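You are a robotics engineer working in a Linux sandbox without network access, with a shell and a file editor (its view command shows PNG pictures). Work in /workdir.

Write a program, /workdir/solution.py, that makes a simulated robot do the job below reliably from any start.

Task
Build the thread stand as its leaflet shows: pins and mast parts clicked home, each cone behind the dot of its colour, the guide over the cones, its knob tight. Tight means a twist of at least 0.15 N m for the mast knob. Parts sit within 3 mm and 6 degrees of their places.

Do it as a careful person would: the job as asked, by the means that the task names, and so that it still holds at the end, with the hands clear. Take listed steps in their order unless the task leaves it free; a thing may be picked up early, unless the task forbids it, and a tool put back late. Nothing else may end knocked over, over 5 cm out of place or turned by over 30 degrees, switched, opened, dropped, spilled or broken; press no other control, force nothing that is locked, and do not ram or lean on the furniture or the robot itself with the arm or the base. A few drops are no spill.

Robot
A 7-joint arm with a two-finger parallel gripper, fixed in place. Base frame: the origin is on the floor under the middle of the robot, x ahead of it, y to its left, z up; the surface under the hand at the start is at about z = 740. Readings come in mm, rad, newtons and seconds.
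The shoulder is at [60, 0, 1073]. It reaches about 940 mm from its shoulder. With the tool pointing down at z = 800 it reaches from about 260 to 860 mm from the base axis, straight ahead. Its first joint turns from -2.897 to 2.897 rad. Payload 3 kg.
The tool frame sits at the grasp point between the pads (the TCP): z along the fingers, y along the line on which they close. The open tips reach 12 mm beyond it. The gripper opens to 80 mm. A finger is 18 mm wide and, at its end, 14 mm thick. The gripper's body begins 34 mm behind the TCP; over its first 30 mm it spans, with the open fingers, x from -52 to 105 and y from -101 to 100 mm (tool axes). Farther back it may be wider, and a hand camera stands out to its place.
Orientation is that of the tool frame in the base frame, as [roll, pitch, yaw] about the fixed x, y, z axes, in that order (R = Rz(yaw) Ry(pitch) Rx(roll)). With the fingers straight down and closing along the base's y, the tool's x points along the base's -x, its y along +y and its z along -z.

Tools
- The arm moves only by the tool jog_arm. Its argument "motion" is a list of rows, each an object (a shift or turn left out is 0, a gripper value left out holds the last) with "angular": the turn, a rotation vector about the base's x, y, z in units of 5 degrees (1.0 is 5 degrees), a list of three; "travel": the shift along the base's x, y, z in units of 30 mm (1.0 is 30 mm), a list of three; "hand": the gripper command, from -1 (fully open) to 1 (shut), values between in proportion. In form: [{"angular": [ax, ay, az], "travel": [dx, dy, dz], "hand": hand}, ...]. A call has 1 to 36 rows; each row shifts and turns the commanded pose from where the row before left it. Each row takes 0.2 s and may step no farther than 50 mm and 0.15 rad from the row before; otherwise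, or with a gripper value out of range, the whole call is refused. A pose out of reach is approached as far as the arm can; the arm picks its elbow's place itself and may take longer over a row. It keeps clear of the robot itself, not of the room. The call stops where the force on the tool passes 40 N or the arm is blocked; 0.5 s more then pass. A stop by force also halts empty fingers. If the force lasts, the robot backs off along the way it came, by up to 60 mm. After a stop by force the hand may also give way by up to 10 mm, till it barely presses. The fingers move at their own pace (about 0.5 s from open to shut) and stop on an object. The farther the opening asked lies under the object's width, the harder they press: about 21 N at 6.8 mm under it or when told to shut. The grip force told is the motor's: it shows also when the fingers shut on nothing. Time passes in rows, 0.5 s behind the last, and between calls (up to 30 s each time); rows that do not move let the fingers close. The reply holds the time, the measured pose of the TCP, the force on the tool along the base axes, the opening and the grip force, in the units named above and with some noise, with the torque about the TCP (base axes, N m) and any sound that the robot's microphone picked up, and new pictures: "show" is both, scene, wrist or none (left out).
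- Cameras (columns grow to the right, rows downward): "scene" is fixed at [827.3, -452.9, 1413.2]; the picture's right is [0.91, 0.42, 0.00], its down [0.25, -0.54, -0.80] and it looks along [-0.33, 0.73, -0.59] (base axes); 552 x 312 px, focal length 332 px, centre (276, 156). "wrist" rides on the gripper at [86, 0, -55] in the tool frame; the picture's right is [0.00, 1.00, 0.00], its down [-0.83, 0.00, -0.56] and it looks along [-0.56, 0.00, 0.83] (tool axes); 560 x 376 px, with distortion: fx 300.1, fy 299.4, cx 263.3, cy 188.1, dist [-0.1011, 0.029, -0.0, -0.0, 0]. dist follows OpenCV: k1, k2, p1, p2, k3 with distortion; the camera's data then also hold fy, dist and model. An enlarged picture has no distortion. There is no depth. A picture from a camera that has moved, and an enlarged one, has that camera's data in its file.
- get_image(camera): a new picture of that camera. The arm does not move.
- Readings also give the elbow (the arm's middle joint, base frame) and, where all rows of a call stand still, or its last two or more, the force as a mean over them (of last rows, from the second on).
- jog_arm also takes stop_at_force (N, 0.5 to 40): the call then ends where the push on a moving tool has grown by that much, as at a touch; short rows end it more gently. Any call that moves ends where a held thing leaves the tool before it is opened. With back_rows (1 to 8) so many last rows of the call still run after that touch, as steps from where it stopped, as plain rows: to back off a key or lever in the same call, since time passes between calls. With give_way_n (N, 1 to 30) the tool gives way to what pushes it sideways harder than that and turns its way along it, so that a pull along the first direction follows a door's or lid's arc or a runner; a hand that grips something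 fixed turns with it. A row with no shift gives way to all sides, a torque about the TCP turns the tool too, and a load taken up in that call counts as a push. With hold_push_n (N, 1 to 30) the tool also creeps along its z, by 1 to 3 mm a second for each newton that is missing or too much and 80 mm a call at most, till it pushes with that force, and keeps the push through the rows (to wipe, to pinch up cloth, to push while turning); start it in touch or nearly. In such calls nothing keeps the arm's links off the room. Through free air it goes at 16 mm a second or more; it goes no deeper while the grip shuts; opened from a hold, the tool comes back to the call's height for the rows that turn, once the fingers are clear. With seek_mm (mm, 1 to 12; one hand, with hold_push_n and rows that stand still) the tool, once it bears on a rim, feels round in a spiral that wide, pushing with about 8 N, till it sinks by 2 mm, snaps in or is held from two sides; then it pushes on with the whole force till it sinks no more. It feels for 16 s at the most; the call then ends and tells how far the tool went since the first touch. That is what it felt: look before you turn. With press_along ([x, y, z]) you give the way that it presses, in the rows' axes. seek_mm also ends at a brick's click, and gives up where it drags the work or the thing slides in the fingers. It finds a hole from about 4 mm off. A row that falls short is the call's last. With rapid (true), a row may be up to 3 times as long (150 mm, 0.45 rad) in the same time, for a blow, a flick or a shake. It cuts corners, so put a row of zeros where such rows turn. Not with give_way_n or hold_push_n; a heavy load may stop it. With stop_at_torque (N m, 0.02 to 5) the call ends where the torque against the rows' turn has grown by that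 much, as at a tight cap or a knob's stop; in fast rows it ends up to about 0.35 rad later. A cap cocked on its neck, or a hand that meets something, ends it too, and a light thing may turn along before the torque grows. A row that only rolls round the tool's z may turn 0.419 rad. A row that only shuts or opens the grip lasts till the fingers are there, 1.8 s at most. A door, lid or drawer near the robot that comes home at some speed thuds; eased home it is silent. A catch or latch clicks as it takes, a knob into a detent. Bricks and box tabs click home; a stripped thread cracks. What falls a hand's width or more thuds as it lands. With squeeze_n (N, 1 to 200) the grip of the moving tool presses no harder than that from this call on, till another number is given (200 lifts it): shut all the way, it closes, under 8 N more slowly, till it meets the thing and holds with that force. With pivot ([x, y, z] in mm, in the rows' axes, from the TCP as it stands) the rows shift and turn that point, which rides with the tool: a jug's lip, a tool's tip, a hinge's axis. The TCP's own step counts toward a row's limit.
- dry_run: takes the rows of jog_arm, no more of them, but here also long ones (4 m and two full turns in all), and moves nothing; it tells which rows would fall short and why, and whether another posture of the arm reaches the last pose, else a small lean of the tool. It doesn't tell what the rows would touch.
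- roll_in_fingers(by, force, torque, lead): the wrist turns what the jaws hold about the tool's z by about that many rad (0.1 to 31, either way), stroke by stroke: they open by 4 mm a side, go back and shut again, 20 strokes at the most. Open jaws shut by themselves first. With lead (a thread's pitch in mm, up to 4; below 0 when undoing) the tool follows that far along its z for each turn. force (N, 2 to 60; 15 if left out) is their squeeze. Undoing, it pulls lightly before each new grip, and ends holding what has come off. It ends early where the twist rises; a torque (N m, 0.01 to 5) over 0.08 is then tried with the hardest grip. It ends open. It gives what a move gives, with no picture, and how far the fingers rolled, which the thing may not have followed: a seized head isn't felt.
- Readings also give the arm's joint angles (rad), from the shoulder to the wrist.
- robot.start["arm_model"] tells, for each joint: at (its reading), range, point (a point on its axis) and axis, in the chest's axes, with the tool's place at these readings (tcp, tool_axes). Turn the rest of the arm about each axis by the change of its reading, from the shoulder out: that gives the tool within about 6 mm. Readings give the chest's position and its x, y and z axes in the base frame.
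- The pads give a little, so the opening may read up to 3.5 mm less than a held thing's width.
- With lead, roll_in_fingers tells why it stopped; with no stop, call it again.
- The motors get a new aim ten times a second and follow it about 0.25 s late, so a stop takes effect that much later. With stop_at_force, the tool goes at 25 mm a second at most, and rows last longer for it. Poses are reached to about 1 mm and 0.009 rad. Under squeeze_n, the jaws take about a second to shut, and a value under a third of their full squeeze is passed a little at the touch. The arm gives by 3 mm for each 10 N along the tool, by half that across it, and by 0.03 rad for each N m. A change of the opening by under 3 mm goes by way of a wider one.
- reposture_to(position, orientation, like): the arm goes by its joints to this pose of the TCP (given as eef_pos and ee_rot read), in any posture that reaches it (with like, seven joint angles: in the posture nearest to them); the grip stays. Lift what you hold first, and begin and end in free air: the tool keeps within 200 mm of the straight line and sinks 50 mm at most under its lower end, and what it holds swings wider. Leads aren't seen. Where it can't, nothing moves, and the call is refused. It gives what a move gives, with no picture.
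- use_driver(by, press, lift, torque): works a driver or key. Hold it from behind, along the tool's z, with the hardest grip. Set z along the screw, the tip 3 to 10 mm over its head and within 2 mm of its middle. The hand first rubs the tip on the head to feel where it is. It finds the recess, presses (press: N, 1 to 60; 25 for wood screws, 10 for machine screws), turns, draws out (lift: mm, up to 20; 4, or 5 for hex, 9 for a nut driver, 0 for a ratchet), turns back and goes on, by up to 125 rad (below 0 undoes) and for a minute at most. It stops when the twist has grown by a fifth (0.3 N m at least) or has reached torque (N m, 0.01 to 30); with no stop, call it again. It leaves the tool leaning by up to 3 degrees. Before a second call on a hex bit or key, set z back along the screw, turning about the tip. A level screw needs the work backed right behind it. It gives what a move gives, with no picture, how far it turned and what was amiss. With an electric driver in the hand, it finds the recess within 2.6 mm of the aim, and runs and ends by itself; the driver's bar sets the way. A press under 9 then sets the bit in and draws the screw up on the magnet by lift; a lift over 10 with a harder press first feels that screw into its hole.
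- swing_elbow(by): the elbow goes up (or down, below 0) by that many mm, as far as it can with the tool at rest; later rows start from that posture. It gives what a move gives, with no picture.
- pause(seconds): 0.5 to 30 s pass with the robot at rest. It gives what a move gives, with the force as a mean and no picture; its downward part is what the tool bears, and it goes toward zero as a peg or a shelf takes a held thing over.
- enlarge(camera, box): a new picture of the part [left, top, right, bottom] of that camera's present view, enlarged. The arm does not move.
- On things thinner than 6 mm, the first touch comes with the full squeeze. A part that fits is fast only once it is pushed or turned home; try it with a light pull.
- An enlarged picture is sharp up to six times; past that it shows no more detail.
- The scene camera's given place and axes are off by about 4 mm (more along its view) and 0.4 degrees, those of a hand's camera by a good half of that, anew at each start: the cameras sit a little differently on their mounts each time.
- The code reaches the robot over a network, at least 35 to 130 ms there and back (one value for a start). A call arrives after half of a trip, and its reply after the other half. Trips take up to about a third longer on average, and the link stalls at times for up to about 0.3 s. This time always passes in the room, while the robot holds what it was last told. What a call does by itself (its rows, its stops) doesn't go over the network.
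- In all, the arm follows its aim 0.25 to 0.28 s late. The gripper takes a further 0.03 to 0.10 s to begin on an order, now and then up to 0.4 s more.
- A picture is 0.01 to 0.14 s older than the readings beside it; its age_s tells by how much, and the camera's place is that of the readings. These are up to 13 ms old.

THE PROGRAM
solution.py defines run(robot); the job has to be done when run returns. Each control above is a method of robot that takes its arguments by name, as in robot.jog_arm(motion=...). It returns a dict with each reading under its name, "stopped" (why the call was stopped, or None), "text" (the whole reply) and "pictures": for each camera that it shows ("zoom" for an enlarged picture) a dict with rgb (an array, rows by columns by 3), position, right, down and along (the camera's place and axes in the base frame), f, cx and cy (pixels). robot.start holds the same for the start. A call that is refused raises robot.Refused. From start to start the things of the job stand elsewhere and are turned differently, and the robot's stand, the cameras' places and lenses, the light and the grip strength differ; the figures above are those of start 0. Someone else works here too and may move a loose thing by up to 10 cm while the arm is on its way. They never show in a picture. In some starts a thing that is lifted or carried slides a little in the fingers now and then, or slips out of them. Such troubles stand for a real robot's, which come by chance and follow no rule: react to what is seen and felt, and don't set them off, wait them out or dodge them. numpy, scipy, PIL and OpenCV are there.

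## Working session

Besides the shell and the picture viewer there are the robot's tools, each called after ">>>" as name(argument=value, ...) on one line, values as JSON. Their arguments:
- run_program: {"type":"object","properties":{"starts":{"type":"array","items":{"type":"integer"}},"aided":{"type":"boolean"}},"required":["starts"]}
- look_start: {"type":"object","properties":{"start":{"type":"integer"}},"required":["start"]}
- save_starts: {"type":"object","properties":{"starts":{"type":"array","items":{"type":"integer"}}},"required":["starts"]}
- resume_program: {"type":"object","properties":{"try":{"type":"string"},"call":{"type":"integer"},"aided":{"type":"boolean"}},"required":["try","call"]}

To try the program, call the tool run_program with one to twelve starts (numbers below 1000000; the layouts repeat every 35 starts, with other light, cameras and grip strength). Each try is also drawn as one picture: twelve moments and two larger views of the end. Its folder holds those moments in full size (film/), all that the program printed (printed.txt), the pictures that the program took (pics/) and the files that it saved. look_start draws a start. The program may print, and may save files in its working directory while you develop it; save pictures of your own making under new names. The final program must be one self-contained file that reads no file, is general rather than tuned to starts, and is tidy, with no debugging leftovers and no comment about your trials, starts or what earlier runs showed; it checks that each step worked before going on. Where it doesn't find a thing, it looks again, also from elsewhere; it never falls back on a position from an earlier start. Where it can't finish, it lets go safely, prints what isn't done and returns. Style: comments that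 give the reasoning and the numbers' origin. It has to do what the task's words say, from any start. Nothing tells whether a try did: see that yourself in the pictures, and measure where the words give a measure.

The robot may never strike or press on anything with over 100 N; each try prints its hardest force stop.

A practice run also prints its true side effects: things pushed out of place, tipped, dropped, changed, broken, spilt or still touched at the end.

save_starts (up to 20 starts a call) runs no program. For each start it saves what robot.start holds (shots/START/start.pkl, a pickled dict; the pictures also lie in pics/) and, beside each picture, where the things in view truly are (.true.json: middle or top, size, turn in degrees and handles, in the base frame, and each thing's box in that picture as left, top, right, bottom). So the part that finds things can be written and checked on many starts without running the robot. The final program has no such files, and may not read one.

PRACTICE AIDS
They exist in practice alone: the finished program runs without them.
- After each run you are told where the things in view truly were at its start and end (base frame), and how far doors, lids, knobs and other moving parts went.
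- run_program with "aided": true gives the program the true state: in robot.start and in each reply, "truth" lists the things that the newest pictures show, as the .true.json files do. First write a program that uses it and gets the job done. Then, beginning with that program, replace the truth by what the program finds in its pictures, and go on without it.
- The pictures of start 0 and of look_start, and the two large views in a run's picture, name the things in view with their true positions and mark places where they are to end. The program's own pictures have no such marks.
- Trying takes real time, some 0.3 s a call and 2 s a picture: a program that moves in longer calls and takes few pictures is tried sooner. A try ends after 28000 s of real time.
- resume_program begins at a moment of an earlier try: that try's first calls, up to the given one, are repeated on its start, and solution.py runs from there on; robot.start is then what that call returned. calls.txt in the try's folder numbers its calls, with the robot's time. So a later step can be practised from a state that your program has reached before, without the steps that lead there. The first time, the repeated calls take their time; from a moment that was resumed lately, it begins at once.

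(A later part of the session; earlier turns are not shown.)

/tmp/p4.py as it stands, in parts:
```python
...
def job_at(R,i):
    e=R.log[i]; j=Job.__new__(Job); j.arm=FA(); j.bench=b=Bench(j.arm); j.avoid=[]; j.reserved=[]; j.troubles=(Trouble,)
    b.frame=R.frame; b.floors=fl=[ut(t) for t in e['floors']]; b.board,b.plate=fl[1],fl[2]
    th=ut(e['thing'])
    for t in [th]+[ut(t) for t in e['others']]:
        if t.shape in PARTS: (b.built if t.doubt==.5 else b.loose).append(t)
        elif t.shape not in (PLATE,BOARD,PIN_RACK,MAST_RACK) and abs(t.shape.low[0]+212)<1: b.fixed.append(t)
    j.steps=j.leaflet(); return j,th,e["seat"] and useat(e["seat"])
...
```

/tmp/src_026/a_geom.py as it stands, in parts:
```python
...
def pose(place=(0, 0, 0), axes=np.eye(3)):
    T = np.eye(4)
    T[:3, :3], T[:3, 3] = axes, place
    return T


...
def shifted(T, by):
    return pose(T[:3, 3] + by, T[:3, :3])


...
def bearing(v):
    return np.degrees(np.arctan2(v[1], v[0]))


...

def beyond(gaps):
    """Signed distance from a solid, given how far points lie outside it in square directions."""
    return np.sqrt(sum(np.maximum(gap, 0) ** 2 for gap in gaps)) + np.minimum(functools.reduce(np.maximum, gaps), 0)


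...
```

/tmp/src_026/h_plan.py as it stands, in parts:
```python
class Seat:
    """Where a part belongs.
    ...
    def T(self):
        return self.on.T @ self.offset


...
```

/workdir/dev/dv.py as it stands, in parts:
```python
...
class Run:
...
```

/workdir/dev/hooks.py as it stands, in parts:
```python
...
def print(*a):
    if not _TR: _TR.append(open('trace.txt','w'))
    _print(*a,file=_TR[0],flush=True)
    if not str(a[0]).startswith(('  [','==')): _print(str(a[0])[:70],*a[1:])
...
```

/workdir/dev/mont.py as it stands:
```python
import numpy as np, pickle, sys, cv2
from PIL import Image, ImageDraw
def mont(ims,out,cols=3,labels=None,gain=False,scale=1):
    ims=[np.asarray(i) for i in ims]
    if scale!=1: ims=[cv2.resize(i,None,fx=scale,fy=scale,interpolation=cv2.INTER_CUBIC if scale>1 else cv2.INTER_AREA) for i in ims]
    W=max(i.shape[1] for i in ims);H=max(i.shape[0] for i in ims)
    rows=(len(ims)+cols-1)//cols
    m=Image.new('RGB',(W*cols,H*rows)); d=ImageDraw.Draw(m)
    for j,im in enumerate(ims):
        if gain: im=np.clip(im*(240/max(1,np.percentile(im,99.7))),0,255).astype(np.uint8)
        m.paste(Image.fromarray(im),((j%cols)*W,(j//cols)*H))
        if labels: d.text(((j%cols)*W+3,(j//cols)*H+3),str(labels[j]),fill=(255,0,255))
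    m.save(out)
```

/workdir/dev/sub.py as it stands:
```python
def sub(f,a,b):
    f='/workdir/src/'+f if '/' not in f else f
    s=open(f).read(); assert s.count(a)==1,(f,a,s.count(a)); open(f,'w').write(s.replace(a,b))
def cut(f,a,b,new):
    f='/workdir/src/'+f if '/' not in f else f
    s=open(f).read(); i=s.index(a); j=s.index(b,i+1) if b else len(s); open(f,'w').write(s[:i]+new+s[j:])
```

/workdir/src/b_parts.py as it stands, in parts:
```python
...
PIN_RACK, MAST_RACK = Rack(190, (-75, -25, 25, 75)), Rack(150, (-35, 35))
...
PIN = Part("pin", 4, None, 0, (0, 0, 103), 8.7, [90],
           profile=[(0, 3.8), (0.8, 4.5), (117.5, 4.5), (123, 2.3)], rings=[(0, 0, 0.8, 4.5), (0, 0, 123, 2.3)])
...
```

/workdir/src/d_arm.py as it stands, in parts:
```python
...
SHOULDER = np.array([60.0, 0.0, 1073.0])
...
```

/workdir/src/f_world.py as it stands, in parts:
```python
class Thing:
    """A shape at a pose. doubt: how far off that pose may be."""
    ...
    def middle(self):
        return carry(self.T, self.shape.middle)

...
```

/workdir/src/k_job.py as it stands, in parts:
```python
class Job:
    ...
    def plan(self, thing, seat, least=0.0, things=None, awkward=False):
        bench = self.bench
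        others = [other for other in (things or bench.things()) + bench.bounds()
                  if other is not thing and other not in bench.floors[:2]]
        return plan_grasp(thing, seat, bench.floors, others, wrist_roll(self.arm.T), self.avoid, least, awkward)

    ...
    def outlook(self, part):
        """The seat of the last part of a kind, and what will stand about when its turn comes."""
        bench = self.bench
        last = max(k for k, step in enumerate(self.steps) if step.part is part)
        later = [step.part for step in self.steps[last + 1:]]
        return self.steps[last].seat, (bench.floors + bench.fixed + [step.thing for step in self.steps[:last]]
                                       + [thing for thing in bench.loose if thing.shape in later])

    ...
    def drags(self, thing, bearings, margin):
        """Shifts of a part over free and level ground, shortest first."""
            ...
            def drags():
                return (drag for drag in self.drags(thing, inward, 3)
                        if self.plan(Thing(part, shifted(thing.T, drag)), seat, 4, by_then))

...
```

```bash
cd /workdir; export OMP_NUM_THREADS=1; grep -B2 -A1 "not where it was" runs/024_start{0,18,4,16}/trace.txt | cut -c1-190; cat > /tmp/v.py <<'E'
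exec(open('/tmp/p4.py').read().split('def one')[0])
def test(a):
    name,i,place=a
    R=Run(name); j,th,_=job_at(R,i); b=j.bench
    if place: th.T=pose((*place,740),th.T[:3,:3])
    seat,by_then=j.outlook(th.shape); part=th.shape
    bore = Seat(th, 5 * Z, part.height - 5)
    inward = bearing(SHOULDER - th.middle) + np.array([0, -20, 20, -40, 40, -60, 60, -80, 80])
    t=time.time()
    ds=(drag for drag in j.drags(th, inward, 3) if j.plan(Thing(part, shifted(th.T, drag)), seat, 4, by_then))
    d=next(ds,None)
    g=[j.plan(p,bore) for p in b.loose if p.shape is PIN]
    print(a,th.middle,'r %.0f'%math.dist(th.middle[:2],SHOULDER[:2]),'drag',d,[x and x.way for x in g],'%.0fs'%(time.time()-t),flush=True)
from multiprocessing import Pool
with Pool(2) as p: p.map(test,[('027_start24',42,None),('027_start24',42,(862,412)),('027_start24',42,(850,390)),('027_start21',45,None),('027_start21',47,None)],1)
E
python3 /tmp/v.py
```

```text
runs/024_start0/trace.txt-  [380 564s] plan 120 cone 0.0  PIN roll 28 tilt 0 side 0 pitch 0 open 51 1.7s
runs/024_start0/trace.txt-  [383 569s] locate 121 CONE 1 q0.08 [-321.3   56.6  -22.1] d [-4.3 -6.   0. ] tilt 0.0 TRUE [ 22.6 -15.7  -0.4] 0 -43.0 y97
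runs/024_start0/trace.txt:cone: it is not where it was
runs/024_start0/trace.txt-  [395 590s] discover 122 cone True 1/1 [(-295, 60, 15, 0)] [73, 73, 37, 37] 12s
--
runs/024_start18/trace.txt-  [408 584s] plan 124 cone 0.0  PIN roll -31 tilt 1 side 0 pitch 0 open 51 1.0s
runs/024_start18/trace.txt-  [411 587s] locate 125 CONE 1 q0.00 [-227.7   55.   -20. ] d [0. 0. 0.] tilt 0.6
runs/024_start18/trace.txt:cone: it is not where it was
runs/024_start18/trace.txt-  [422 602s] SHORT row 1 [-0.31, 0.46, 0.53, 1.74, -0.27, 1.01, -2.82]
--
runs/024_start4/trace.txt-  [373 517s] plan 117 cone 0.0  PIN roll 130 tilt 0 side -0 pitch 0 open 51 1.7s
runs/024_start4/trace.txt-  [376 521s] locate 118 CONE 1 q0.10 [-235.8  -23.4  -25.1] d [-0.1 -0.4  0.4] tilt 0.6
runs/024_start4/trace.txt:cone: it is not where it was
runs/024_start4/trace.txt-  [388 536s] discover 119 cone True 1/1 [(-269, -68, 12, 0)] [71, 71, 28, 28] 27s
--
runs/024_start16/trace.txt-  [421 762s] plan 377 pin 0  PLATE roll 27 tilt 6 side 0 pitch 0 open 23 0.4s
runs/024_start16/trace.txt-  [424 790s] locate 378 PIN 1 q0.19 [275.6  68.4 -10.1] d [-0.1  0.1 -0.3] tilt 0.0
runs/024_start16/trace.txt:pin: it is not where it was
runs/024_start16/trace.txt-Not done: the pin could not be seated. Still to be fitted: pin, cone holder, cone holder, cone holder, cone holder, cone, cone, cone, cone, cap, cap, cap, cap, bla
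('027_start24', 42, None) [834.13 360.22 757.  ] r 854 drag [-36.27 -16.88   0.  ] [] 4s
('027_start24', 42, (862, 412)) [862. 412. 757.] r 902 drag [-88.95 -45.69   0.  ] [] 5s
('027_start21', 45, None) [808.02 343.91 757.  ] r 823 drag [-27.26 -12.53   0.  ] [] 3s
('027_start21', 47, None) [918.88 161.26 757.  ] r 874 drag [-29.48  -5.54   0.  ] [] 1s
('027_start24', 42, (850, 390)) [850. 390. 757.] r 881 drag [-71.73 -35.41   0.  ] [] 6s
```

```bash
cd /workdir; export OMP_NUM_THREADS=1; cat > /tmp/v.py <<'E'
exec(open('/tmp/p4.py').read().split('def one')[0])
def test(a):
    name,i,place=a
    R=Run(name); j,th,_=job_at(R,i); b=j.bench
    if place: th.T=pose((*place,740),th.T[:3,:3])
    seat,by_then=j.outlook(th.shape); part=th.shape
    rack=[f for f in b.floors if f.shape is PIN_RACK][0]
    bore = Seat(th, 5 * Z, part.height - 5)
    out=[]
    for slot in (-75,75):
        pin=Thing(PIN,rack.T@pose(X*slot),2.0); b.loose.append(pin)
        g=j.plan(pin,bore); out.append(g and g.way); b.loose.remove(pin)
    print(a,th.middle,'r %.0f'%math.dist(th.middle[:2],SHOULDER[:2]),out,flush=True)
from multiprocessing import Pool
with Pool(2) as p: p.map(test,[('027_start24',42,None),('027_start24',42,(862,412)),('027_start24',42,(850,390)),('027_start21',45,None),('027_start21',47,None),('027_start21',47,(950,165)),('027_start21',47,(970,168))],1)
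E
python3 /tmp/v.py
```

```text
('027_start24', 42, None) [834.13 360.22 757.  ] r 854 [(0, 20, 0), (0, 20, 0)]
('027_start24', 42, (862, 412)) [862. 412. 757.] r 902 [None, None]
('027_start24', 42, (850, 390)) [850. 390. 757.] r 881 [(0, -35, 0), (0, -35, 0)]
('027_start21', 45, None) [808.02 343.91 757.  ] r 823 [(0, 15, 0), (0, 15, 0)]
('027_start21', 47, None) [918.88 161.26 757.  ] r 874 [(0, 30, 0), (0, 30, 0)]
('027_start21', 47, (950, 165)) [950. 165. 757.] r 905 [None, None]
('027_start21', 47, (970, 168)) [970. 168. 757.] r 925 [None, None]
```

>>> run_program(starts=[28,29,30,31,32,33,34,43,44,45,47,48], aided=false)

```text
start 28: the simulator could not run this start; take another

start 29: the simulator could not run this start; take another

start 30: the simulator could not run this start; take another

start 31: the simulator could not run this start; take another

start 32: the simulator could not run this start; take another

start 33: the simulator could not run this start; take another

start 34: the simulator could not run this start; take another

start 43: the simulator could not run this start; take another

start 44: the simulator could not run this start; take another

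start 45: the simulator could not run this start; take another

start 47: the simulator could not run this start; take another

start 48: the simulator could not run this start; take another
```

```bash
cd /workdir; ls runs | tail -15; ls runs/028_start28 2>/dev/null; cat runs/028_start28/printed.txt 2>/dev/null | head; tail -3 runs/028_start28/calls.txt 2>/dev/null; df -h /workdir /tmp | cat; du -sh runs; free -g
```

```text
027_start25
027_start26
027_start27
028_start28
028_start29
028_start30
028_start31
028_start32
028_start33
028_start34
028_start43
028_start44
028_start45
028_start47
028_start48
pics
printed.txt
solution.py
trace.txt
Filesystem      Size  Used Avail Use% Mounted on
/dev/vda        252G  7.2G   74G   9% /
/dev/vda        252G  7.2G   74G   9% /
5.8G	runs
               total        used        free      shared  buff/cache   available
Mem:               3           0           3           0           0           3
Swap:              0           0           0
```

```bash
cd /workdir; for s in 28 29 30 31 32 33 34 43 44 45 47 48; do echo "$s: $(ls runs/028_start$s/pics | wc -l) $(stat -c %y runs/028_start$s/trace.txt | cut -c12-19) $(tail -1 runs/028_start$s/trace.txt | cut -c1-110)"; done; cat runs/028_start28/printed.txt | tail -5; dmesg 2>/dev/null | tail -5; ps aux --sort=-rss | head -5 | cut -c1-150
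```

```text
28: 30 12:55:55   [40 46s] discover 3 cap False 4/4 [(-333, -132, -12, 0), (21, -204, -16, 23), (-405, -153, -13, 29), (-245, 
29: 30 12:55:43   [41 47s] discover 2 cone holder False 4/4 [(175, -200, -8, 22), (383, -206, -10, 16), (384, -1, -7, 2), (342
30: 30 12:55:29   [41 43s] discover 2 cone holder False 4/4 [(336, 212, -12, 0), (179, -194, -3, 0), (458, -26, -12, 0), (297,
31: 30 12:56:02   [40 44s] discover 4 knob False 1/1 [(-152, -112, -16, 0)] [76, 27, 27, 20] 13s
32: 30 13:04:36   [41 47s] discover 4 knob False 1/1 [(-206, -100, -14, 0)] [66, 36, 34, 30] 5s
33: 30 13:04:24   [41 46s] discover 4 knob False 1/1 [(-181, -109, -18, 0)] [70, 31, 29, 25] 6s
34: 30 13:04:23   [40 49s] discover 4 knob False 1/1 [(-172, -101, -13, 0)] [66, 28, 27, 21] 505s
43: 30 12:56:03   [40 44s] discover 4 knob False 1/1 [(-155, -114, -15, 0)] [69, 35, 30, 27] 20s
44: 30 12:55:51   [40 45s] discover 2 cone holder False 4/4 [(148, -166, -1, 0), (395, -162, -1, 0), (313, -113, -1, 0), (231,
45: 28 12:55:44   [37 38s] discover 3 cap False 4/4 [(-107, -211, -17, 17), (-399, -157, -13, 0), (-310, -125, -13, 0), (-412,
47: 30 13:04:33   [40 46s] discover 3 cap False 4/4 [(-213, -178, -18, 0), (-395, -99, -18, 0), (-156, -181, -18, 0), (-406, 8
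48: 30 12:55:47   [41 48s] discover 2 cone holder False 4/4 [(184, -205, -7, 16), (443, 75, -13, 0), (294, -166, -4, 0), (402,
USER       PID %CPU %MEM    VSZ   RSS TTY      STAT START   TIME COMMAND
root         1  0.3  0.3  67324 14792 ?        S<Ll Dec22   4:16 /process_api --firecracker-init --addr 0.0.0.0:2024 --max-ws-buffer-size 32768 --bloc
agent    21878  0.0  0.1   7112  4236 ?        R    13:04   0:00 ps aux --sort=-rss
agent      445  0.0  0.0   6192  3684 ?        Ss   Dec22   0:00 bash /dev/fd/3
```

```bash
cd /workdir; export OMP_NUM_THREADS=1; grep -n "\.paint(\|\.smooth(\|edge_field(\|lifted\|_fields" src/*.py | grep -v "^src/c_view"; cat src/e_plate.py; sed -n 1,12p src/a_geom.py; rm -rf runs/028_*
```

```text
src/e_plate.py:82:        brown = view.paint("brown")
src/g_find.py:66:        shares.append(view.sample(view.paint(paint), pixels) if paint else np.ones(len(pixels)))
src/g_find.py:86:        fills = [view.sample(view.paint(paint), view.project(probes)) if paint else np.ones(1) for view in near]
src/g_find.py:171:            middle, rim = np.median(view.sample(view.lifted, view.project(face)).mean(-1), 1)
def find_plate(view, before=None, built=()):
    """The plate's pose by its row of four dots with the row of four holes behind it, or None.

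    What is built on it covers the holes; then its pose before tells which way round it is.
    """
    middle = view.on_level(view.size / 2, PLATE_TOP)
    corner = middle - (450, 450, 0)
    image, valid = view.plan_view(corner, (900, 900), 1.0)
    # A closing a little wider than a dot paints dots and holes over with the plate's white.
    ground = cv2.morphologyEx(image, cv2.MORPH_CLOSE, cv2.getStructuringElement(cv2.MORPH_ELLIPSE, (21, 21)))
    marks = (((image + 8) / (ground + 8)).min(2) < 0.76) & valid
    _, _, stats, centres = cv2.connectedComponentsWithStats(marks.astype(np.uint8))
    # Holes (71 mm2) and dots (154 mm2) are round spots; blur may widen or thin them.
    area, extent = stats[:, cv2.CC_STAT_AREA], stats[:, 2:4].max(1)
    spots = np.c_[centres[:, ::-1], 0 * area][(area > 25) & (area < 330) & (extent ** 2 < 2.4 * area)] + corner
    pattern = np.array([(x, y, 0) for y in (DOT_ROW, 0) for x in PIN_PLACES] + [(0, MAST_ROW, 0)], float)
    guesses = []
    for a, b in np.argwhere(np.abs(np.linalg.norm(spots[:, None] - spots, axis=2) - 198) < 6):
        axes = turn(Z, bearing(spots[b] - spots[a]))
        T = pose((spots[a] + spots[b]) / 2 - DOT_ROW * axes[:, 1], axes)
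        hits = np.linalg.norm(carry(T, pattern)[:, None] - spots, axis=2).min(1) < 4
        if hits.sum() >= 6 or before is not None and hits[:4].all() and angle(axes[:, 0], before[:3, 0]) < 60:
            view.screen = [Thing(thing.shape, T @ np.linalg.inv(before) @ thing.T) for thing in built]
            guesses.append(refine(PLATE, T, [view], (10, 10, 3, 0.1, 0.1, 5)))
    T, quality = max(guesses, key=lambda guess: guess[1], default=(None, 0))
    return T if quality > 0.55 else None


def calibrate(views, plate):
    """The camera's mount and the plate's pose that fit pictures of the plate from several sides."""
    mount = np.zeros(6)
    # The task puts the camera about 2.5 mm and 0.25 degrees off; the plate lies level.
    slack = np.r_[[3.0] * 3, [0.005] * 3, [20.0] * 3, [0.003, 0.003, 0.2]]
    poses = [refine(PLATE, search(PLATE, [plate], lattice(*[np.arange(-10, 11.0)] * 2, [0]), [view])[0][1],
                    [view], (5, 5, 3, 1, 1, 2))[0] for view in views]
    for reach in (1.0, 1.0, 0.7, 0.5):
        matches = [(view, *view.match(PLATE, T, reach)) for view, T in zip(views, poses)]

        def misfit(change):
            T = nudged(plate, change[6:], np.zeros(3))
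            errors = [(change + np.r_[mount, np.zeros(6)]) / slack * 0.5]
            for view, points, found, normals, strength in matches:
                view.remount(mount + change[:6])
                error = ((view.project(carry(T, points)) - found) * normals).sum(1) / view.scale(T[:3, 3])
                errors.append(error * np.sqrt(strength))
            return np.concatenate(errors)

        change = least_squares(misfit, np.zeros(12), loss="soft_l1", f_scale=0.4, x_scale=slack).x
        misfit(change)
        mount, plate = mount + change[:6], nudged(plate, change[6:], np.zeros(3))
        poses = [plate] * len(views)
    return mount, plate


def colours(points, views):
    """The middle colour at these points over all views that show them."""
    seen = [view.sample(view.rgb, view.project(points))[view.shows(view.project(points))] for view in views]
    return np.median(np.vstack(seen), 0)


def white_of(plate, views):
    """The plate's colour, as the measure for all others.

    In bright pictures it is clipped and has lost the light's cast. That shows on the board around it,
    which is otherwise redder than the plate by 0.35 at the most.
    """
    white = colours(carry(plate, lattice(np.arange(-120, 121, 20), [25], [0])), views)
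    board = colours(carry(plate, lattice(np.arange(-200, 201, 10), (-170, -75, 92), [BOARD_TOP - PLATE_TOP])), views)
    red, _, blue = np.log((board + 3) / (white + 3))
    return white * np.exp(max(0, red - blue - 0.35) * np.array([0.5, 0, -0.5]))


def find_board(plate, views):
    """The board lies under the plate and square to it, where brown inside its rim meets wood outside."""
    guess = pose((*plate[:2, 3], BOARD_TOP), turn(Z, bearing(plate[:3, 0])))
    rim = BOARD.creases[BOARD.creases[:, 2] == 0]
    outward = np.sign(rim[:, :3]) * (1 - np.abs(rim[:, 3:])) * (3, 3, 0)
    shifts = lattice(np.arange(-120, 121, 3.0), np.arange(-75, 76, 3.0), [0])
    score = np.zeros(len(shifts))
    for view in views:
        inner, outer = (view.project(carry(guess, rim[:, :3] + k * outward + shifts[:, None])) for k in (-1, 1))
        brown = view.paint("brown")
        shown = view.shows(inner) & view.shows(outer)
        score += ((view.sample(brown, inner) - view.sample(brown, outer)) * shown).sum(1)
    return refine(BOARD, guess @ pose(shifts[score.argmax()]), views, (3, 3, 0.1, 0.01, 0.01, 1), reach=(2, 2))[0]


def find_rack(rack, board, views, known):
    """A pale rack stands on the board and along it, where nothing else does; None if it doesn't show."""
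    places = lattice(*[np.arange(a, b, 2.5) for a, b in zip(BOARD.low - rack.low, BOARD.high - rack.high)][:2], [0])
    shifts = places @ board[:3, :3].T
    cores = carry(board, rack.core) + shifts[:, None]
    shifts = shifts[np.min([thing.distance(cores) for thing in known], (0, 2)) > 5]
    fits = [refine(rack, guess, views, (3, 3, 0.1, 0.01, 0.01, 1), reach=(4, 3, 1.5, 1))
            for _, guess in search(rack, [board], shifts, views, keep=12, peaks=12)]
    # The long rack laid over the short one fits but for one end, which then isn't pale.
    T, quality = max(fits, key=lambda fit: fit[1] * coloured(rack, fit[0], views) ** 3, default=(None, 0))
    return T if quality > 0.3 else None


def find_leaflet(board, views):
    """The leaflet stands behind the board and faces it."""
    poses = [board @ pose((0, 150, BENCH + 3 - BOARD_TOP), turn(Z, yaw) @ turn(X, -LEAFLET_LEAN))
             for yaw in np.arange(-24, 25, 2)]
    shifts = lattice(np.arange(-180, 181, 6.0), np.arange(0, 211, 6.0), [0]) @ board[:3, :3].T
    return max((refine(LEAFLET, T, views, (9, 9, 0.1, 0.1, 0.1, 3), reach=(6, 4, 3, 2))
                for _, T in search(LEAFLET, poses, shifts, views, blur=4, keep=3)), key=lambda fit: fit[1])[0]


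def hue(points, views):
    _, red, green = views[0].tone(colours(points, views))
    return bearing((red, green))


import copy
import functools
import itertools
import math

import cv2
import numpy as np
from scipy.optimize import least_squares
from scipy.spatial.transform import Rotation

# Lengths are in mm, forces in N. A pose is a 4 x 4 matrix; a part's own frame
# has its origin in the middle of its foot and z up its axis.
```

```bash
cd /workdir; export OMP_NUM_THREADS=1; cat > /tmp/e4.py <<'E'
exec(open('/workdir/dev/sub.py').read())
sub('a_geom.py','''def beyond(gaps):''','''def batches(points):
    return np.array_split(points, len(points) // 1000 + 1)


def beyond(gaps):''')
E
python3 /tmp/e4.py; (python3 /tmp/mem.py /tmp/src_027 027_start21 > /tmp/m_old.txt 2>&1 &  python3 /tmp/mem.py /workdir/src 027_start21 > /tmp/m_new.txt 2>&1; wait); cut -c1-200 /tmp/m_old.txt; echo; cut -c1-200 /tmp/m_new.txt
```

```text
plate [2, 80] 0s True
board [28, 141] 1s [460.77 349.52 749.  ]
leaflet [85, 103] 4s [551.43 499.81 743.82]
GUIDE [145, 156] 45s [[374.4, 237.9, 756.0]]
CONE [159, 169] 6s [[244.7, 580.7, 786.5], [304.1, 654.2, 786.5], [367.7, 590.4, 786.5], [307.7, 530.6, 786.5]]
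HOLDER [167, 184] 9s [[681.1, 112.0, 766.0], [607.9, -5.9, 765.5], [808.0, 343.9, 757.0], [918.9, 161.3, 757.0]]
CAP [167, 169] 18s [[369.9, 731.2, 746.0], [145.3, 577.1, 755.0], [228.2, 361.2, 751.5], [196.9, 500.1, 755.0]]
KNOB [167, 169] 5s [[301.0, 409.9, 754.4]]
rack [179, 351] 3s [737.34 238.95 748.94]
rack [179, 395] 3s [692.08 193.29 749.15]
[616, 461]

plate [1, 80] 0s True
board [14, 25] 1s [460.76 349.52 749.01]
leaflet [25, 39] 4s [551.43 499.81 743.82]
GUIDE [46, 59] 45s [[374.4, 237.9, 756.0]]
CONE [53, 66] 6s [[244.7, 580.7, 786.5], [304.1, 654.2, 786.5], [367.7, 590.4, 786.5], [307.7, 530.6, 786.5]]
HOLDER [57, 75] 9s [[681.1, 112.0, 766.0], [607.9, -5.9, 765.5], [808.0, 343.9, 757.0], [918.9, 161.3, 757.0]]
CAP [57, 59] 18s [[369.9, 731.2, 746.0], [145.4, 577.1, 755.0], [228.2, 361.3, 751.5], [196.9, 500.1, 755.0]]
KNOB [57, 58] 5s [[301.0, 409.9, 754.4]]
rack [61, 80] 3s [737.34 238.95 748.94]
rack [61, 74] 2s [692.08 193.29 749.15]
[211, 211]
```

>>> run_program(starts=[28,29,30,31,32,33,34,43,44,45], aided=false)

```text
start 28: the program ran to its end; ended at 1314 s after 899 calls; force stops 0; side effects: none; picture: runs/029_start28/film.png
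truly, at the start (base frame, mm): cone holder middle [622.0, 2.0, 766.0], turned 56.0 degrees; yellow thread cone middle [378.0, 389.0, 786.0], turned -45.0 degrees; spool cap middle [518.0, 543.0, 746.0], turned 17.0 degrees; cone holder middle [699.0, -158.0, 766.0], turned 35.0 degrees; green thread cone middle [374.0, 513.0, 786.0], turned -45.0 degrees; spool cap middle [432.0, 81.0, 751.0], turned 69.0 degrees; cone holder middle [815.0, -101.0, 762.0], turned 122.0 degrees; red thread cone middle [438.0, 449.0, 786.0], turned -45.0 degrees; cone holder middle [940.0, 5.0, 757.0], turned 6.0 degrees; blue thread cone middle [324.0, 468.0, 786.0], turned -19.0 degrees; spool cap middle [231.0, 381.0, 755.0], turned 19.0 degrees; thread guide middle [468.0, 147.0, 756.0], turned -45.0 degrees; spool pin middle [754.0, 151.0, 810.0], turned -45.0 degrees; spool pin middle [790.0, 115.0, 810.0], turned -45.0 degrees; spool pin middle [825.0, 80.0, 810.0], turned -45.0 degrees; spool pin middle [861.0, 45.0, 810.0], turned -45.0 degrees
truly, at the end (base frame, mm): cone holder middle [490.0, 310.0, 790.0], turned 72.0 degrees; yellow thread cone middle [491.0, 309.0, 814.0], turned -59.0 degrees; spool cap middle [631.0, 170.0, 858.0], turned -17.0 degrees; cone holder middle [537.0, 263.0, 790.0], turned 84.0 degrees; green thread cone middle [537.0, 264.0, 814.0], turned -70.0 degrees; spool cap middle [490.0, 310.0, 858.0], turned 93.0 degrees; cone holder middle [584.0, 216.0, 790.0], turned 163.0 degrees; red thread cone middle [585.0, 216.0, 814.0], turned -74.0 degrees; spool cap middle [584.0, 216.0, 858.0], turned -173.0 degrees; cone holder middle [630.0, 170.0, 790.0], turned -130.0 degrees; blue thread cone middle [630.0, 169.0, 814.0], turned -68.0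 degrees; spool cap middle [537.0, 263.0, 858.0], turned 4.0 degrees; thread guide middle [580.0, 260.0, 970.0], turned -47.0 degrees; spool pin middle [490.0, 309.0, 817.0], turned 7.0 degrees; spool pin middle [537.0, 263.0, 817.0], turned -19.0 degrees; spool pin middle [584.0, 216.0, 817.0], turned -23.0 degrees
pin: it has left the fingers
cone: it has left the fingers
The thread stand is built.

start 29: the program ran to its end; ended at 1144 s after 771 calls; force stops 0; side effects: none; picture: runs/029_start29/film.png
truly, at the start (base frame, mm): cone holder middle [727.0, 1.0, 766.0], turned 152.0 degrees; yellow thread cone middle [272.0, 424.0, 786.0], turned -45.0 degrees; cone holder middle [438.0, 8.0, 765.0], turned -73.0 degrees; green thread cone middle [282.0, 559.0, 786.0], turned -82.0 degrees; spool cap middle [484.0, 402.0, 753.0], turned 69.0 degrees; cone holder middle [581.0, -144.0, 763.0], turned 15.0 degrees; red thread cone middle [332.0, 484.0, 786.0], turned -45.0 degrees; spool cap middle [148.0, 442.0, 755.0], turned -169.0 degrees; cone holder middle [810.0, 145.0, 757.0], turned -92.0 degrees; blue thread cone middle [204.0, 509.0, 786.0], turned 52.0 degrees; spool cap middle [200.0, 387.0, 755.0], turned 160.0 degrees; thread guide middle [362.0, 182.0, 756.0], turned -45.0 degrees; spool pin middle [648.0, 186.0, 810.0], turned -45.0 degrees; spool pin middle [684.0, 151.0, 810.0], turned -45.0 degrees; spool pin middle [719.0, 115.0, 810.0], turned -45.0 degrees; spool pin middle [754.0, 80.0, 810.0], turned -45.0 degrees
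truly, at the end (base frame, mm): cone holder middle [478.0, 252.0, 790.0], turned -177.0 degrees; yellow thread cone middle [383.0, 345.0, 814.0], turned -33.0 degrees; spool cap middle [524.0, 204.0, 858.0], turned 79.0 degrees; cone holder middle [384.0, 344.0, 790.0], turned -28.0 degrees; green thread cone middle [431.0, 296.0, 814.0], turned -108.0 degrees; spool cap middle [478.0, 252.0, 858.0], turned 21.0 degrees; cone holder middle [431.0, 297.0, 790.0], turned 75.0 degrees; red thread cone middle [477.0, 252.0, 814.0], turned -83.0 degrees; spool cap middle [431.0, 298.0, 858.0], turned 152.0 degrees; cone holder middle [524.0, 204.0, 790.0], turned -81.0 degrees; blue thread cone middle [525.0, 204.0, 814.0], turned 0.0 degrees; spool cap middle [384.0, 344.0, 858.0], turned 139.0 degrees; thread guide middle [474.0, 295.0, 970.0], turned -47.0 degrees; spool pin middle [384.0, 344.0, 817.0], turned 29.0 degrees; spool pin middle [431.0, 298.0, 816.0], turned -17.0 degrees; spool pin middle [478.0, 251.0, 817.0], turned -26.0 degrees
The thread stand is built.

start 30: the program ran to its end; ended at 1157 s after 750 calls; force stops 0; side effects: none; picture: runs/029_start30/film.png
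truly, at the start (base frame, mm): cone holder middle [733.0, -165.0, 757.0], turned -124.0 degrees; yellow thread cone middle [492.0, 408.0, 786.0], turned -90.0 degrees; spool cap middle [502.0, 354.0, 755.0], turned 85.0 degrees; cone holder middle [495.0, -287.0, 757.0], turned -66.0 degrees; green thread cone middle [577.0, 498.0, 786.0], turned -90.0 degrees; spool cap middle [318.0, 402.0, 753.0], turned 92.0 degrees; cone holder middle [327.0, -8.0, 766.0], turned -146.0 degrees; red thread cone middle [577.0, 408.0, 786.0], turned -90.0 degrees; spool cap middle [506.0, 591.0, 746.0], turned -44.0 degrees; cone holder middle [447.0, -126.0, 766.0], turned -119.0 degrees; blue thread cone middle [508.0, 487.0, 786.0], turned 148.0 degrees; spool cap middle [728.0, 434.0, 746.0], turned -70.0 degrees; thread guide middle [382.0, 157.0, 756.0], turned -104.0 degrees; spool pin middle [590.0, -27.0, 810.0], turned -90.0 degrees; spool pin middle [590.0, -77.0, 810.0], turned -90.0 degrees; spool pin middle [590.0, -127.0, 810.0], turned -90.0 degrees
truly, at the end (base frame, mm): cone holder middle [515.0, 74.0, 790.0], turned -99.0 degrees; yellow thread cone middle [514.0, 272.0, 814.0], turned -100.0 degrees; spool cap middle [515.0, 205.0, 858.0], turned 39.0 degrees; cone holder middle [515.0, 206.0, 790.0], turned 53.0 degrees; green thread cone middle [515.0, 205.0, 814.0], turned -113.0 degrees; spool cap middle [516.0, 273.0, 858.0], turned 61.0 degrees; cone holder middle [515.0, 272.0, 790.0], turned -143.0 degrees; red thread cone middle [515.0, 139.0, 814.0], turned -104.0 degrees; spool cap middle [516.0, 140.0, 858.0], turned -81.0 degrees; cone holder middle [516.0, 140.0, 790.0], turned -12.0 degrees; blue thread cone middle [514.0, 74.0, 814.0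], turned 131.0 degrees; spool cap middle [516.0, 74.0, 858.0], turned -100.0 degrees; thread guide middle [544.0, 174.0, 970.0], turned -93.0 degrees; spool pin middle [516.0, 74.0, 817.0], turned -66.0 degrees; black mast middle [569.0, 173.0, 821.0], turned -91.0 degrees; mast extension middle [569.0, 173.0, 925.0], turned -91.0 degrees
cone holder: it is not where it was
black mast: it stands on the rim
The thread stand is built.

start 31: the program ran to its end; ended at 1178 s after 721 calls; force stops 0; side effects: none; picture: runs/029_start31/film.png
truly, at the start (base frame, mm): cone holder middle [652.0, 75.0, 766.0], turned 108.0 degrees; yellow thread cone middle [272.0, 495.0, 786.0], turned -45.0 degrees; spool cap middle [66.0, 521.0, 755.0], turned -60.0 degrees; cone holder middle [684.0, 288.0, 763.0], turned 45.0 degrees; green thread cone middle [268.0, 619.0, 786.0], turned -45.0 degrees; spool cap middle [370.0, 717.0, 746.0], turned -58.0 degrees; cone holder middle [483.0, 125.0, 766.0], turned -18.0 degrees; red thread cone middle [325.0, 545.0, 786.0], turned -32.0 degrees; spool cap middle [199.0, 317.0, 752.0], turned 168.0 degrees; cone holder middle [588.0, 140.0, 766.0], turned -97.0 degrees; blue thread cone middle [199.0, 577.0, 786.0], turned 110.0 degrees; spool cap middle [268.0, 212.0, 746.0], turned 176.0 degrees; thread guide middle [362.0, 253.0, 756.0], turned -45.0 degrees; spool pin middle [648.0, 257.0, 810.0], turned -45.0 degrees; spool pin middle [684.0, 221.0, 810.0], turned -45.0 degrees; spool pin middle [719.0, 186.0, 810.0], turned -45.0 degrees
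truly, at the end (base frame, mm): cone holder middle [431.0, 369.0, 790.0], turned 140.0 degrees; yellow thread cone middle [386.0, 414.0, 814.0], turned -28.0 degrees; spool cap middle [478.0, 322.0, 858.0], turned -114.0 degrees; cone holder middle [478.0, 322.0, 790.0], turned 120.0 degrees; green thread cone middle [432.0, 367.0, 814.0], turned -69.0 degrees; spool cap middle [525.0, 275.0, 858.0], turned -93.0 degrees; cone holder middle [384.0, 415.0, 790.0], turned 11.0 degrees; red thread cone middle [476.0, 322.0, 814.0], turned -20.0 degrees; spool cap middle [431.0, 369.0, 858.0], turned 125.0 degrees; cone holder middle [525.0, 275.0, 790.0], turned -62.0 degrees; blue thread cone middle [526.0, 275.0, 814.0], turned 60.0 degrees; spool cap middle [384.0, 415.0, 858.0], turned 164.0 degrees; thread guide middle [474.0, 365.0, 970.0], turned -46.0 degrees; spool pin middle [384.0, 415.0, 816.0], turned -13.0 degrees; spool pin middle [431.0, 369.0, 817.0], turned -41.0 degrees; spool pin middle [478.0, 322.0, 817.0], turned -34.0 degrees
pin: it stands on the rim
The thread stand is built.

start 32: the program ran to its end; ended at 1284 s after 892 calls; force stops 0; side effects: none; picture: runs/029_start32/film.png
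truly, at the start (base frame, mm): cone holder middle [751.0, 345.0, 757.0], turned -135.0 degrees; yellow thread cone middle [272.0, 566.0, 786.0], turned -45.0 degrees; spool cap middle [203.0, 736.0, 753.0], turned -25.0 degrees; cone holder middle [878.0, 161.0, 757.0], turned -153.0 degrees; green thread cone middle [268.0, 689.0, 786.0], turned -45.0 degrees; spool cap middle [146.0, 524.0, 755.0], turned -46.0 degrees; cone holder middle [460.0, 126.0, 764.0], turned -18.0 degrees; red thread cone middle [332.0, 626.0, 786.0], turned -45.0 degrees; spool cap middle [95.0, 600.0, 755.0], turned -134.0 degrees; cone holder middle [578.0, 57.0, 766.0], turned 38.0 degrees; blue thread cone middle [228.0, 621.0, 786.0], turned -6.0 degrees; spool cap middle [74.0, 548.0, 755.0], turned 128.0 degrees; thread guide middle [362.0, 324.0, 756.0], turned -45.0 degrees; spool pin middle [648.0, 327.0, 810.0], turned -45.0 degrees; spool pin middle [684.0, 292.0, 810.0], turned -45.0 degrees; spool pin middle [719.0, 257.0, 810.0], turned -45.0 degrees
truly, at the end (base frame, mm): cone holder middle [477.0, 392.0, 790.0], turned -90.0 degrees; yellow thread cone middle [384.0, 485.0, 814.0], turned -44.0 degrees; spool cap middle [525.0, 346.0, 858.0], turned -89.0 degrees; cone holder middle [524.0, 346.0, 790.0], turned -73.0 degrees; green thread cone middle [430.0, 438.0, 814.0], turned -48.0 degrees; spool cap middle [385.0, 486.0, 858.0], turned -49.0 degrees; cone holder middle [384.0, 486.0, 790.0], turned 17.0 degrees; red thread cone middle [477.0, 392.0, 814.0], turned -89.0 degrees; spool cap middle [478.0, 393.0, 858.0], turned 132.0 degrees; cone holder middle [431.0, 439.0, 790.0], turned 90.0 degrees; blue thread cone middle [524.0, 345.0, 814.0], turned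 -42.0 degrees; spool cap middle [431.0, 440.0, 858.0], turned 79.0 degrees; thread guide middle [473.0, 437.0, 970.0], turned -48.0 degrees; spool pin middle [524.0, 346.0, 817.0], turned -28.0 degrees; black mast middle [492.0, 454.0, 821.0], turned -45.0 degrees; mast extension middle [492.0, 454.0, 925.0], turned 44.0 degrees
cone: it is not where it was
cap: stopped in row 13: the held thing left the tool; the commanded po
cap: it doesn't go over its pin
cap: it doesn't go over its pin
cap: it doesn't go over its pin
The thread stand is built.

start 33: the program ran to its end; ended at 1270 s after 796 calls; force stops 0; side effects: none; picture: runs/029_start33/film.png
truly, at the start (base frame, mm): cone holder middle [818.0, 258.0, 757.0], turned 92.0 degrees; yellow thread cone middle [271.0, 495.0, 786.0], turned -45.0 degrees; cone holder middle [496.0, 165.0, 766.0], turned 136.0 degrees; green thread cone middle [276.0, 610.0, 786.0], turned -14.0 degrees; spool cap middle [162.0, 421.0, 755.0], turned 3.0 degrees; cone holder middle [655.0, 9.0, 766.0], turned 53.0 degrees; red thread cone middle [333.0, 538.0, 786.0], turned -148.0 degrees; spool cap middle [105.0, 495.0, 755.0], turned 70.0 degrees; cone holder middle [592.0, 139.0, 766.0], turned -141.0 degrees; blue thread cone middle [208.0, 559.0, 786.0], turned -45.0 degrees; spool cap middle [69.0, 624.0, 746.0], turned -26.0 degrees; thread guide middle [362.0, 253.0, 756.0], turned -45.0 degrees; spool pin middle [648.0, 257.0, 810.0], turned -45.0 degrees; spool pin middle [684.0, 221.0, 810.0], turned -45.0 degrees; spool pin middle [719.0, 186.0, 810.0], turned -45.0 degrees; spool pin middle [754.0, 151.0, 810.0], turned -45.0 degrees
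truly, at the end (base frame, mm): cone holder middle [477.0, 322.0, 790.0], turned 107.0 degrees; yellow thread cone middle [383.0, 416.0, 814.0], turned -61.0 degrees; spool cap middle [431.0, 368.0, 858.0], turned -160.0 degrees; cone holder middle [383.0, 416.0, 790.0], turned 170.0 degrees; green thread cone middle [431.0, 369.0, 814.0], turned -19.0 degrees; spool cap middle [384.0, 416.0, 858.0], turned -15.0 degrees; cone holder middle [431.0, 368.0, 790.0], turned 112.0 degrees; red thread cone middle [477.0, 320.0, 814.0], turned -132.0 degrees; spool cap middle [477.0, 322.0, 858.0], turned 31.0 degrees; cone holder middle [524.0, 276.0, 790.0], turned -88.0 degrees; blue thread cone middle [524.0, 276.0, 814.0], turned -92.0 degrees; spool cap middle [524.0, 275.0, 858.0], turned -88.0 degrees; thread guide middle [474.0, 365.0, 970.0], turned -45.0 degrees; spool pin middle [524.0, 275.0, 816.0], turned -27.0 degrees; black mast middle [492.0, 383.0, 821.0], turned 43.0 degrees; mast extension middle [492.0, 383.0, 925.0], turned 47.0 degrees
cap: it doesn't go over its pin
The thread stand is built.

start 34: the program ran to its end; ended at 1049 s after 673 calls; force stops 0; side effects: none; picture: runs/029_start34/film.png
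truly, at the start (base frame, mm): cone holder middle [749.0, -361.0, 757.0], turned 19.0 degrees; yellow thread cone middle [642.0, 320.0, 786.0], turned -21.0 degrees; spool cap middle [767.0, 501.0, 755.0], turned -178.0 degrees; cone holder middle [571.0, -287.0, 764.0], turned 129.0 degrees; green thread cone middle [727.0, 448.0, 786.0], turned -90.0 degrees; spool cap middle [453.0, 337.0, 746.0], turned 141.0 degrees; cone holder middle [465.0, -91.0, 765.0], turned -78.0 degrees; red thread cone middle [733.0, 340.0, 786.0], turned -101.0 degrees; spool cap middle [466.0, 516.0, 752.0], turned 70.0 degrees; cone holder middle [461.0, -195.0, 763.0], turned -86.0 degrees; blue thread cone middle [628.0, 458.0, 786.0], turned -163.0 degrees; spool cap middle [462.0, 231.0, 751.0], turned 164.0 degrees; thread guide middle [535.0, 123.0, 756.0], turned -90.0 degrees; spool pin middle [740.0, -77.0, 810.0], turned -90.0 degrees; spool pin middle [740.0, -127.0, 810.0], turned -90.0 degrees; spool pin middle [740.0, -177.0, 810.0], turned -90.0 degrees
truly, at the end (base frame, mm): cone holder middle [665.0, 24.0, 790.0], turned 49.0 degrees; yellow thread cone middle [666.0, 222.0, 814.0], turned -36.0 degrees; spool cap middle [664.0, 24.0, 858.0], turned 7.0 degrees; cone holder middle [664.0, 90.0, 790.0], turned 157.0 degrees; green thread cone middle [664.0, 156.0, 814.0], turned -93.0 degrees; spool cap middle [666.0, 156.0, 858.0], turned 113.0 degrees; cone holder middle [665.0, 221.0, 790.0], turned -47.0 degrees; red thread cone middle [664.0, 90.0, 814.0], turned -125.0 degrees; spool cap middle [664.0, 89.0, 858.0], turned 20.0 degrees; cone holder middle [665.0, 156.0, 790.0], turned -82.0 degrees; blue thread cone middle [664.0, 24.0, 814.0],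 turned 158.0 degrees; spool cap middle [666.0, 221.0, 858.0], turned 156.0 degrees; thread guide middle [694.0, 124.0, 970.0], turned -93.0 degrees; spool pin middle [665.0, 222.0, 817.0], turned -61.0 degrees; spool pin middle [665.0, 156.0, 817.0], turned -63.0 degrees; spool pin middle [665.0, 89.0, 817.0], turned -54.0 degrees
The thread stand is built.

start 43: the program ran to its end; ended at 1314 s after 835 calls; force stops 0; side effects: none; picture: runs/029_start43/film.png
truly, at the start (base frame, mm): cone holder middle [890.0, 205.0, 757.0], turned 90.0 degrees; yellow thread cone middle [378.0, 460.0, 786.0], turned -45.0 degrees; spool cap middle [488.0, 687.0, 746.0], turned -176.0 degrees; cone holder middle [662.0, -32.0, 766.0], turned -83.0 degrees; green thread cone middle [373.0, 598.0, 786.0], turned 36.0 degrees; spool cap middle [319.0, 270.0, 753.0], turned -130.0 degrees; cone holder middle [755.0, -71.0, 765.0], turned -130.0 degrees; red thread cone middle [414.0, 523.0, 786.0], turned -167.0 degrees; spool cap middle [120.0, 489.0, 746.0], turned -122.0 degrees; cone holder middle [866.0, 40.0, 764.0], turned -122.0 degrees; blue thread cone middle [314.0, 523.0, 786.0], turned -45.0 degrees; spool cap middle [272.0, 571.0, 755.0], turned 108.0 degrees; thread guide middle [463.0, 203.0, 756.0], turned 146.0 degrees; spool pin middle [754.0, 221.0, 810.0], turned -45.0 degrees; spool pin middle [790.0, 186.0, 810.0], turned -45.0 degrees; spool pin middle [825.0, 151.0, 810.0], turned -45.0 degrees
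truly, at the end (base frame, mm): cone holder middle [630.0, 240.0, 790.0], turned -145.0 degrees; yellow thread cone middle [491.0, 378.0, 814.0], turned -44.0 degrees; spool cap middle [630.0, 240.0, 858.0], turned 152.0 degrees; cone holder middle [490.0, 380.0, 790.0], turned -36.0 degrees; green thread cone middle [537.0, 333.0, 814.0], turned -42.0 degrees; spool cap middle [490.0, 380.0, 858.0], turned -164.0 degrees; cone holder middle [536.0, 334.0, 790.0], turned -84.0 degrees; red thread cone middle [582.0, 287.0, 814.0], turned 161.0 degrees; spool cap middle [536.0, 334.0, 858.0], turned -174.0 degrees; cone holder middle [583.0, 287.0, 790.0], turned 125.0 degrees; blue thread cone middle [631.0, 240.0, 814.0], turned -100.0 degrees; spool cap middle [583.0, 287.0, 858.0], turned 39.0 degrees; thread guide middle [580.0, 331.0, 970.0], turned -47.0 degrees; spool pin middle [490.0, 380.0, 817.0], turned 26.0 degrees; spool pin middle [537.0, 333.0, 817.0], turned -17.0 degrees; spool pin middle [583.0, 287.0, 817.0], turned -31.0 degrees
cone: it is not where it was
The thread stand is built.

start 44: the program ran to its end; ended at 1113 s after 729 calls; force stops 0; side effects: none; picture: runs/029_start44/film.png
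truly, at the start (base frame, mm): cone holder middle [444.0, 52.0, 766.0], turned -44.0 degrees; yellow thread cone middle [284.0, 431.0, 786.0], turned -42.0 degrees; spool cap middle [158.0, 251.0, 746.0], turned -175.0 degrees; cone holder middle [727.0, 217.0, 757.0], turned -18.0 degrees; green thread cone middle [279.0, 557.0, 786.0], turned -7.0 degrees; cone holder middle [598.0, -27.0, 766.0], turned -104.0 degrees; red thread cone middle [332.0, 484.0, 786.0], turned -45.0 degrees; cone holder middle [621.0, -120.0, 766.0], turned 31.0 degrees; blue thread cone middle [216.0, 500.0, 786.0], turned -9.0 degrees; spool cap middle [106.0, 485.0, 755.0], turned -82.0 degrees; thread guide middle [362.0, 182.0, 756.0], turned -45.0 degrees; spool pin middle [648.0, 186.0, 810.0], turned -45.0 degrees; spool pin middle [684.0, 151.0, 810.0], turned -45.0 degrees; spool pin middle [719.0, 115.0, 810.0], turned -45.0 degrees; spool pin middle [754.0, 80.0, 810.0], turned -45.0 degrees; black mast middle [631.0, 112.0, 819.0], turned -45.0 degrees
truly, at the end (base frame, mm): cone holder middle [384.0, 345.0, 790.0], turned -4.0 degrees; yellow thread cone middle [385.0, 344.0, 814.0], turned -43.0 degrees; spool cap middle [384.0, 345.0, 858.0], turned 157.0 degrees; cone holder middle [524.0, 204.0, 790.0], turned -17.0 degrees; green thread cone middle [432.0, 298.0, 814.0], turned -72.0 degrees; spool cap middle [478.0, 251.0, 858.0], turned -112.0 degrees; cone holder middle [431.0, 298.0, 790.0], turned -102.0 degrees; red thread cone middle [479.0, 253.0, 814.0], turned -81.0 degrees; spool cap middle [524.0, 204.0, 858.0], turned 72.0 degrees; cone holder middle [478.0, 252.0, 790.0], turned 82.0 degrees; blue thread cone middle [525.0, 204.0, 814.0],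 turned -61.0 degrees; spool cap middle [431.0, 298.0, 858.0], turned -122.0 degrees; thread guide middle [474.0, 295.0, 970.0], turned -46.0 degrees; spool pin middle [384.0, 345.0, 816.0], turned 30.0 degrees; spool pin middle [431.0, 298.0, 816.0], turned -18.0 degrees; spool pin middle [478.0, 251.0, 817.0], turned -22.0 degrees
The thread stand is built.

start 45: the program ran to its end; ended at 1139 s after 814 calls; force stops 0; side effects: none; picture: runs/029_start45/film.png
truly, at the start (base frame, mm): cone holder middle [636.0, 279.0, 766.0], turned -45.0 degrees; yellow thread cone middle [330.0, 630.0, 786.0], turned 58.0 degrees; spool cap middle [134.0, 660.0, 755.0], turned 172.0 degrees; cone holder middle [801.0, 202.0, 766.0], turned -48.0 degrees; green thread cone middle [339.0, 760.0, 786.0], turned -45.0 degrees; spool cap middle [200.0, 744.0, 751.0], turned -33.0 degrees; cone holder middle [578.0, 142.0, 763.0], turned 6.0 degrees; red thread cone middle [409.0, 686.0, 786.0], turned 69.0 degrees; spool cap middle [220.0, 620.0, 755.0], turned -115.0 degrees; cone holder middle [641.0, 76.0, 763.0], turned 91.0 degrees; blue thread cone middle [279.0, 700.0, 786.0], turned -45.0 degrees; spool cap middle [302.0, 416.0, 751.0], turned -144.0 degrees; thread guide middle [461.0, 350.0, 756.0], turned -29.0 degrees; spool pin middle [719.0, 398.0, 810.0], turned -45.0 degrees; spool pin middle [754.0, 363.0, 810.0], turned -45.0 degrees; spool pin middle [790.0, 327.0, 810.0], turned -45.0 degrees
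truly, at the end (base frame, mm): cone holder middle [548.0, 463.0, 790.0], turned -43.0 degrees; yellow thread cone middle [454.0, 557.0, 814.0], turned 48.0 degrees; spool cap middle [547.0, 463.0, 858.0], turned 133.0 degrees; cone holder middle [595.0, 417.0, 790.0], turned -66.0 degrees; green thread cone middle [502.0, 511.0, 814.0], turned -70.0 degrees; spool cap middle [595.0, 416.0, 858.0], turned -76.0 degrees; cone holder middle [455.0, 557.0, 790.0], turned 53.0 degrees; red thread cone middle [547.0, 463.0, 814.0], turned 52.0 degrees; spool cap middle [502.0, 510.0, 858.0], turned -136.0 degrees; cone holder middle [502.0, 510.0, 790.0], turned 137.0 degrees; blue thread cone middle [594.0, 417.0, 814.0], turned -47.0 degrees; spool cap middle [455.0, 557.0, 858.0], turned -162.0 degrees; thread guide middle [544.0, 507.0, 970.0], turned -47.0 degrees; spool pin middle [455.0, 557.0, 817.0], turned 24.0 degrees; spool pin middle [502.0, 510.0, 817.0], turned -64.0 degrees; spool pin middle [548.0, 463.0, 817.0], turned -30.0 degrees
The thread stand is built.
```

```bash
cd /workdir; sort -k2 -n /tmp/memlog.txt | tail -1; grep -h "== 19" runs/029_start*/trace.txt; grep -h -E "roll_in_fingers|skew" runs/029_start*/trace.txt | cut -c1-75,150-260 | head -8; cat > /tmp/v.py <<'E'
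import sys,glob; sys.path.insert(0,'/workdir/dev')
from mont import *
r=sys.argv[1]
fs=sorted(glob.glob(f'/workdir/runs/{r}_start*/film/11_*.png'))
ims=[np.array(Image.open(f).convert('RGB')) for f in fs]; print(ims[0].shape)
ims=[cv2.resize(i[int(i.shape[0]*.1):int(i.shape[0]*.8),int(i.shape[1]*.2):int(i.shape[1]*.7)],(400,320),interpolation=cv2.INTER_CUBIC) for i in ims]
mont(ims,'/workdir/pics/a.png',4,[f.split('/')[3] for f in fs])
E
cp /tmp/v.py /tmp/ends.py; python3 /tmp/ends.py 029
```

```text
13:15:00 1954 2030 : 10.32, 9.66, 11.32
== 19 knob None cpu 203 ['223', '174']
== 19 knob None cpu 132 ['218', '196']
== 19 knob None cpu 160 ['217', '171']
== 19 knob None cpu 335 ['220', '173']
== 19 knob None cpu 167 ['211', '189']
== 19 knob None cpu 331 ['216', '200']
== 19 knob None cpu 120 ['220', '203']
== 19 knob None cpu 202 ['224', '163']
== 19 knob None cpu 149 ['217', '217']
== 19 knob None cpu 124 ['216', '189']
  [889 1162s] ! roll_in_fingers None  at [598.8 277.7 996.3] F [-0.9  0.5  
  [890 1230s] ! roll_in_fingers the twist at the wrist rose to the torque a
  [898 1312s] skew -2.2 q0.67 []
  [760 980s] ! roll_in_fingers None  at [493.5 313.2 998.8] F [ 0.2 -0.6  0
  [761 1040s] ! roll_in_fingers None  at [493.5 312.5 997.3] F [0.7 0.  0.4
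  [762 1100s] ! roll_in_fingers the twist at the wrist rose to the torque a
  [770 1142s] skew -2.1 q0.72 []
  [739 986s] ! roll_in_fingers None  at [569.3 173.4 994.8] F [-0.3  0.1  0
(400, 640, 3)
```

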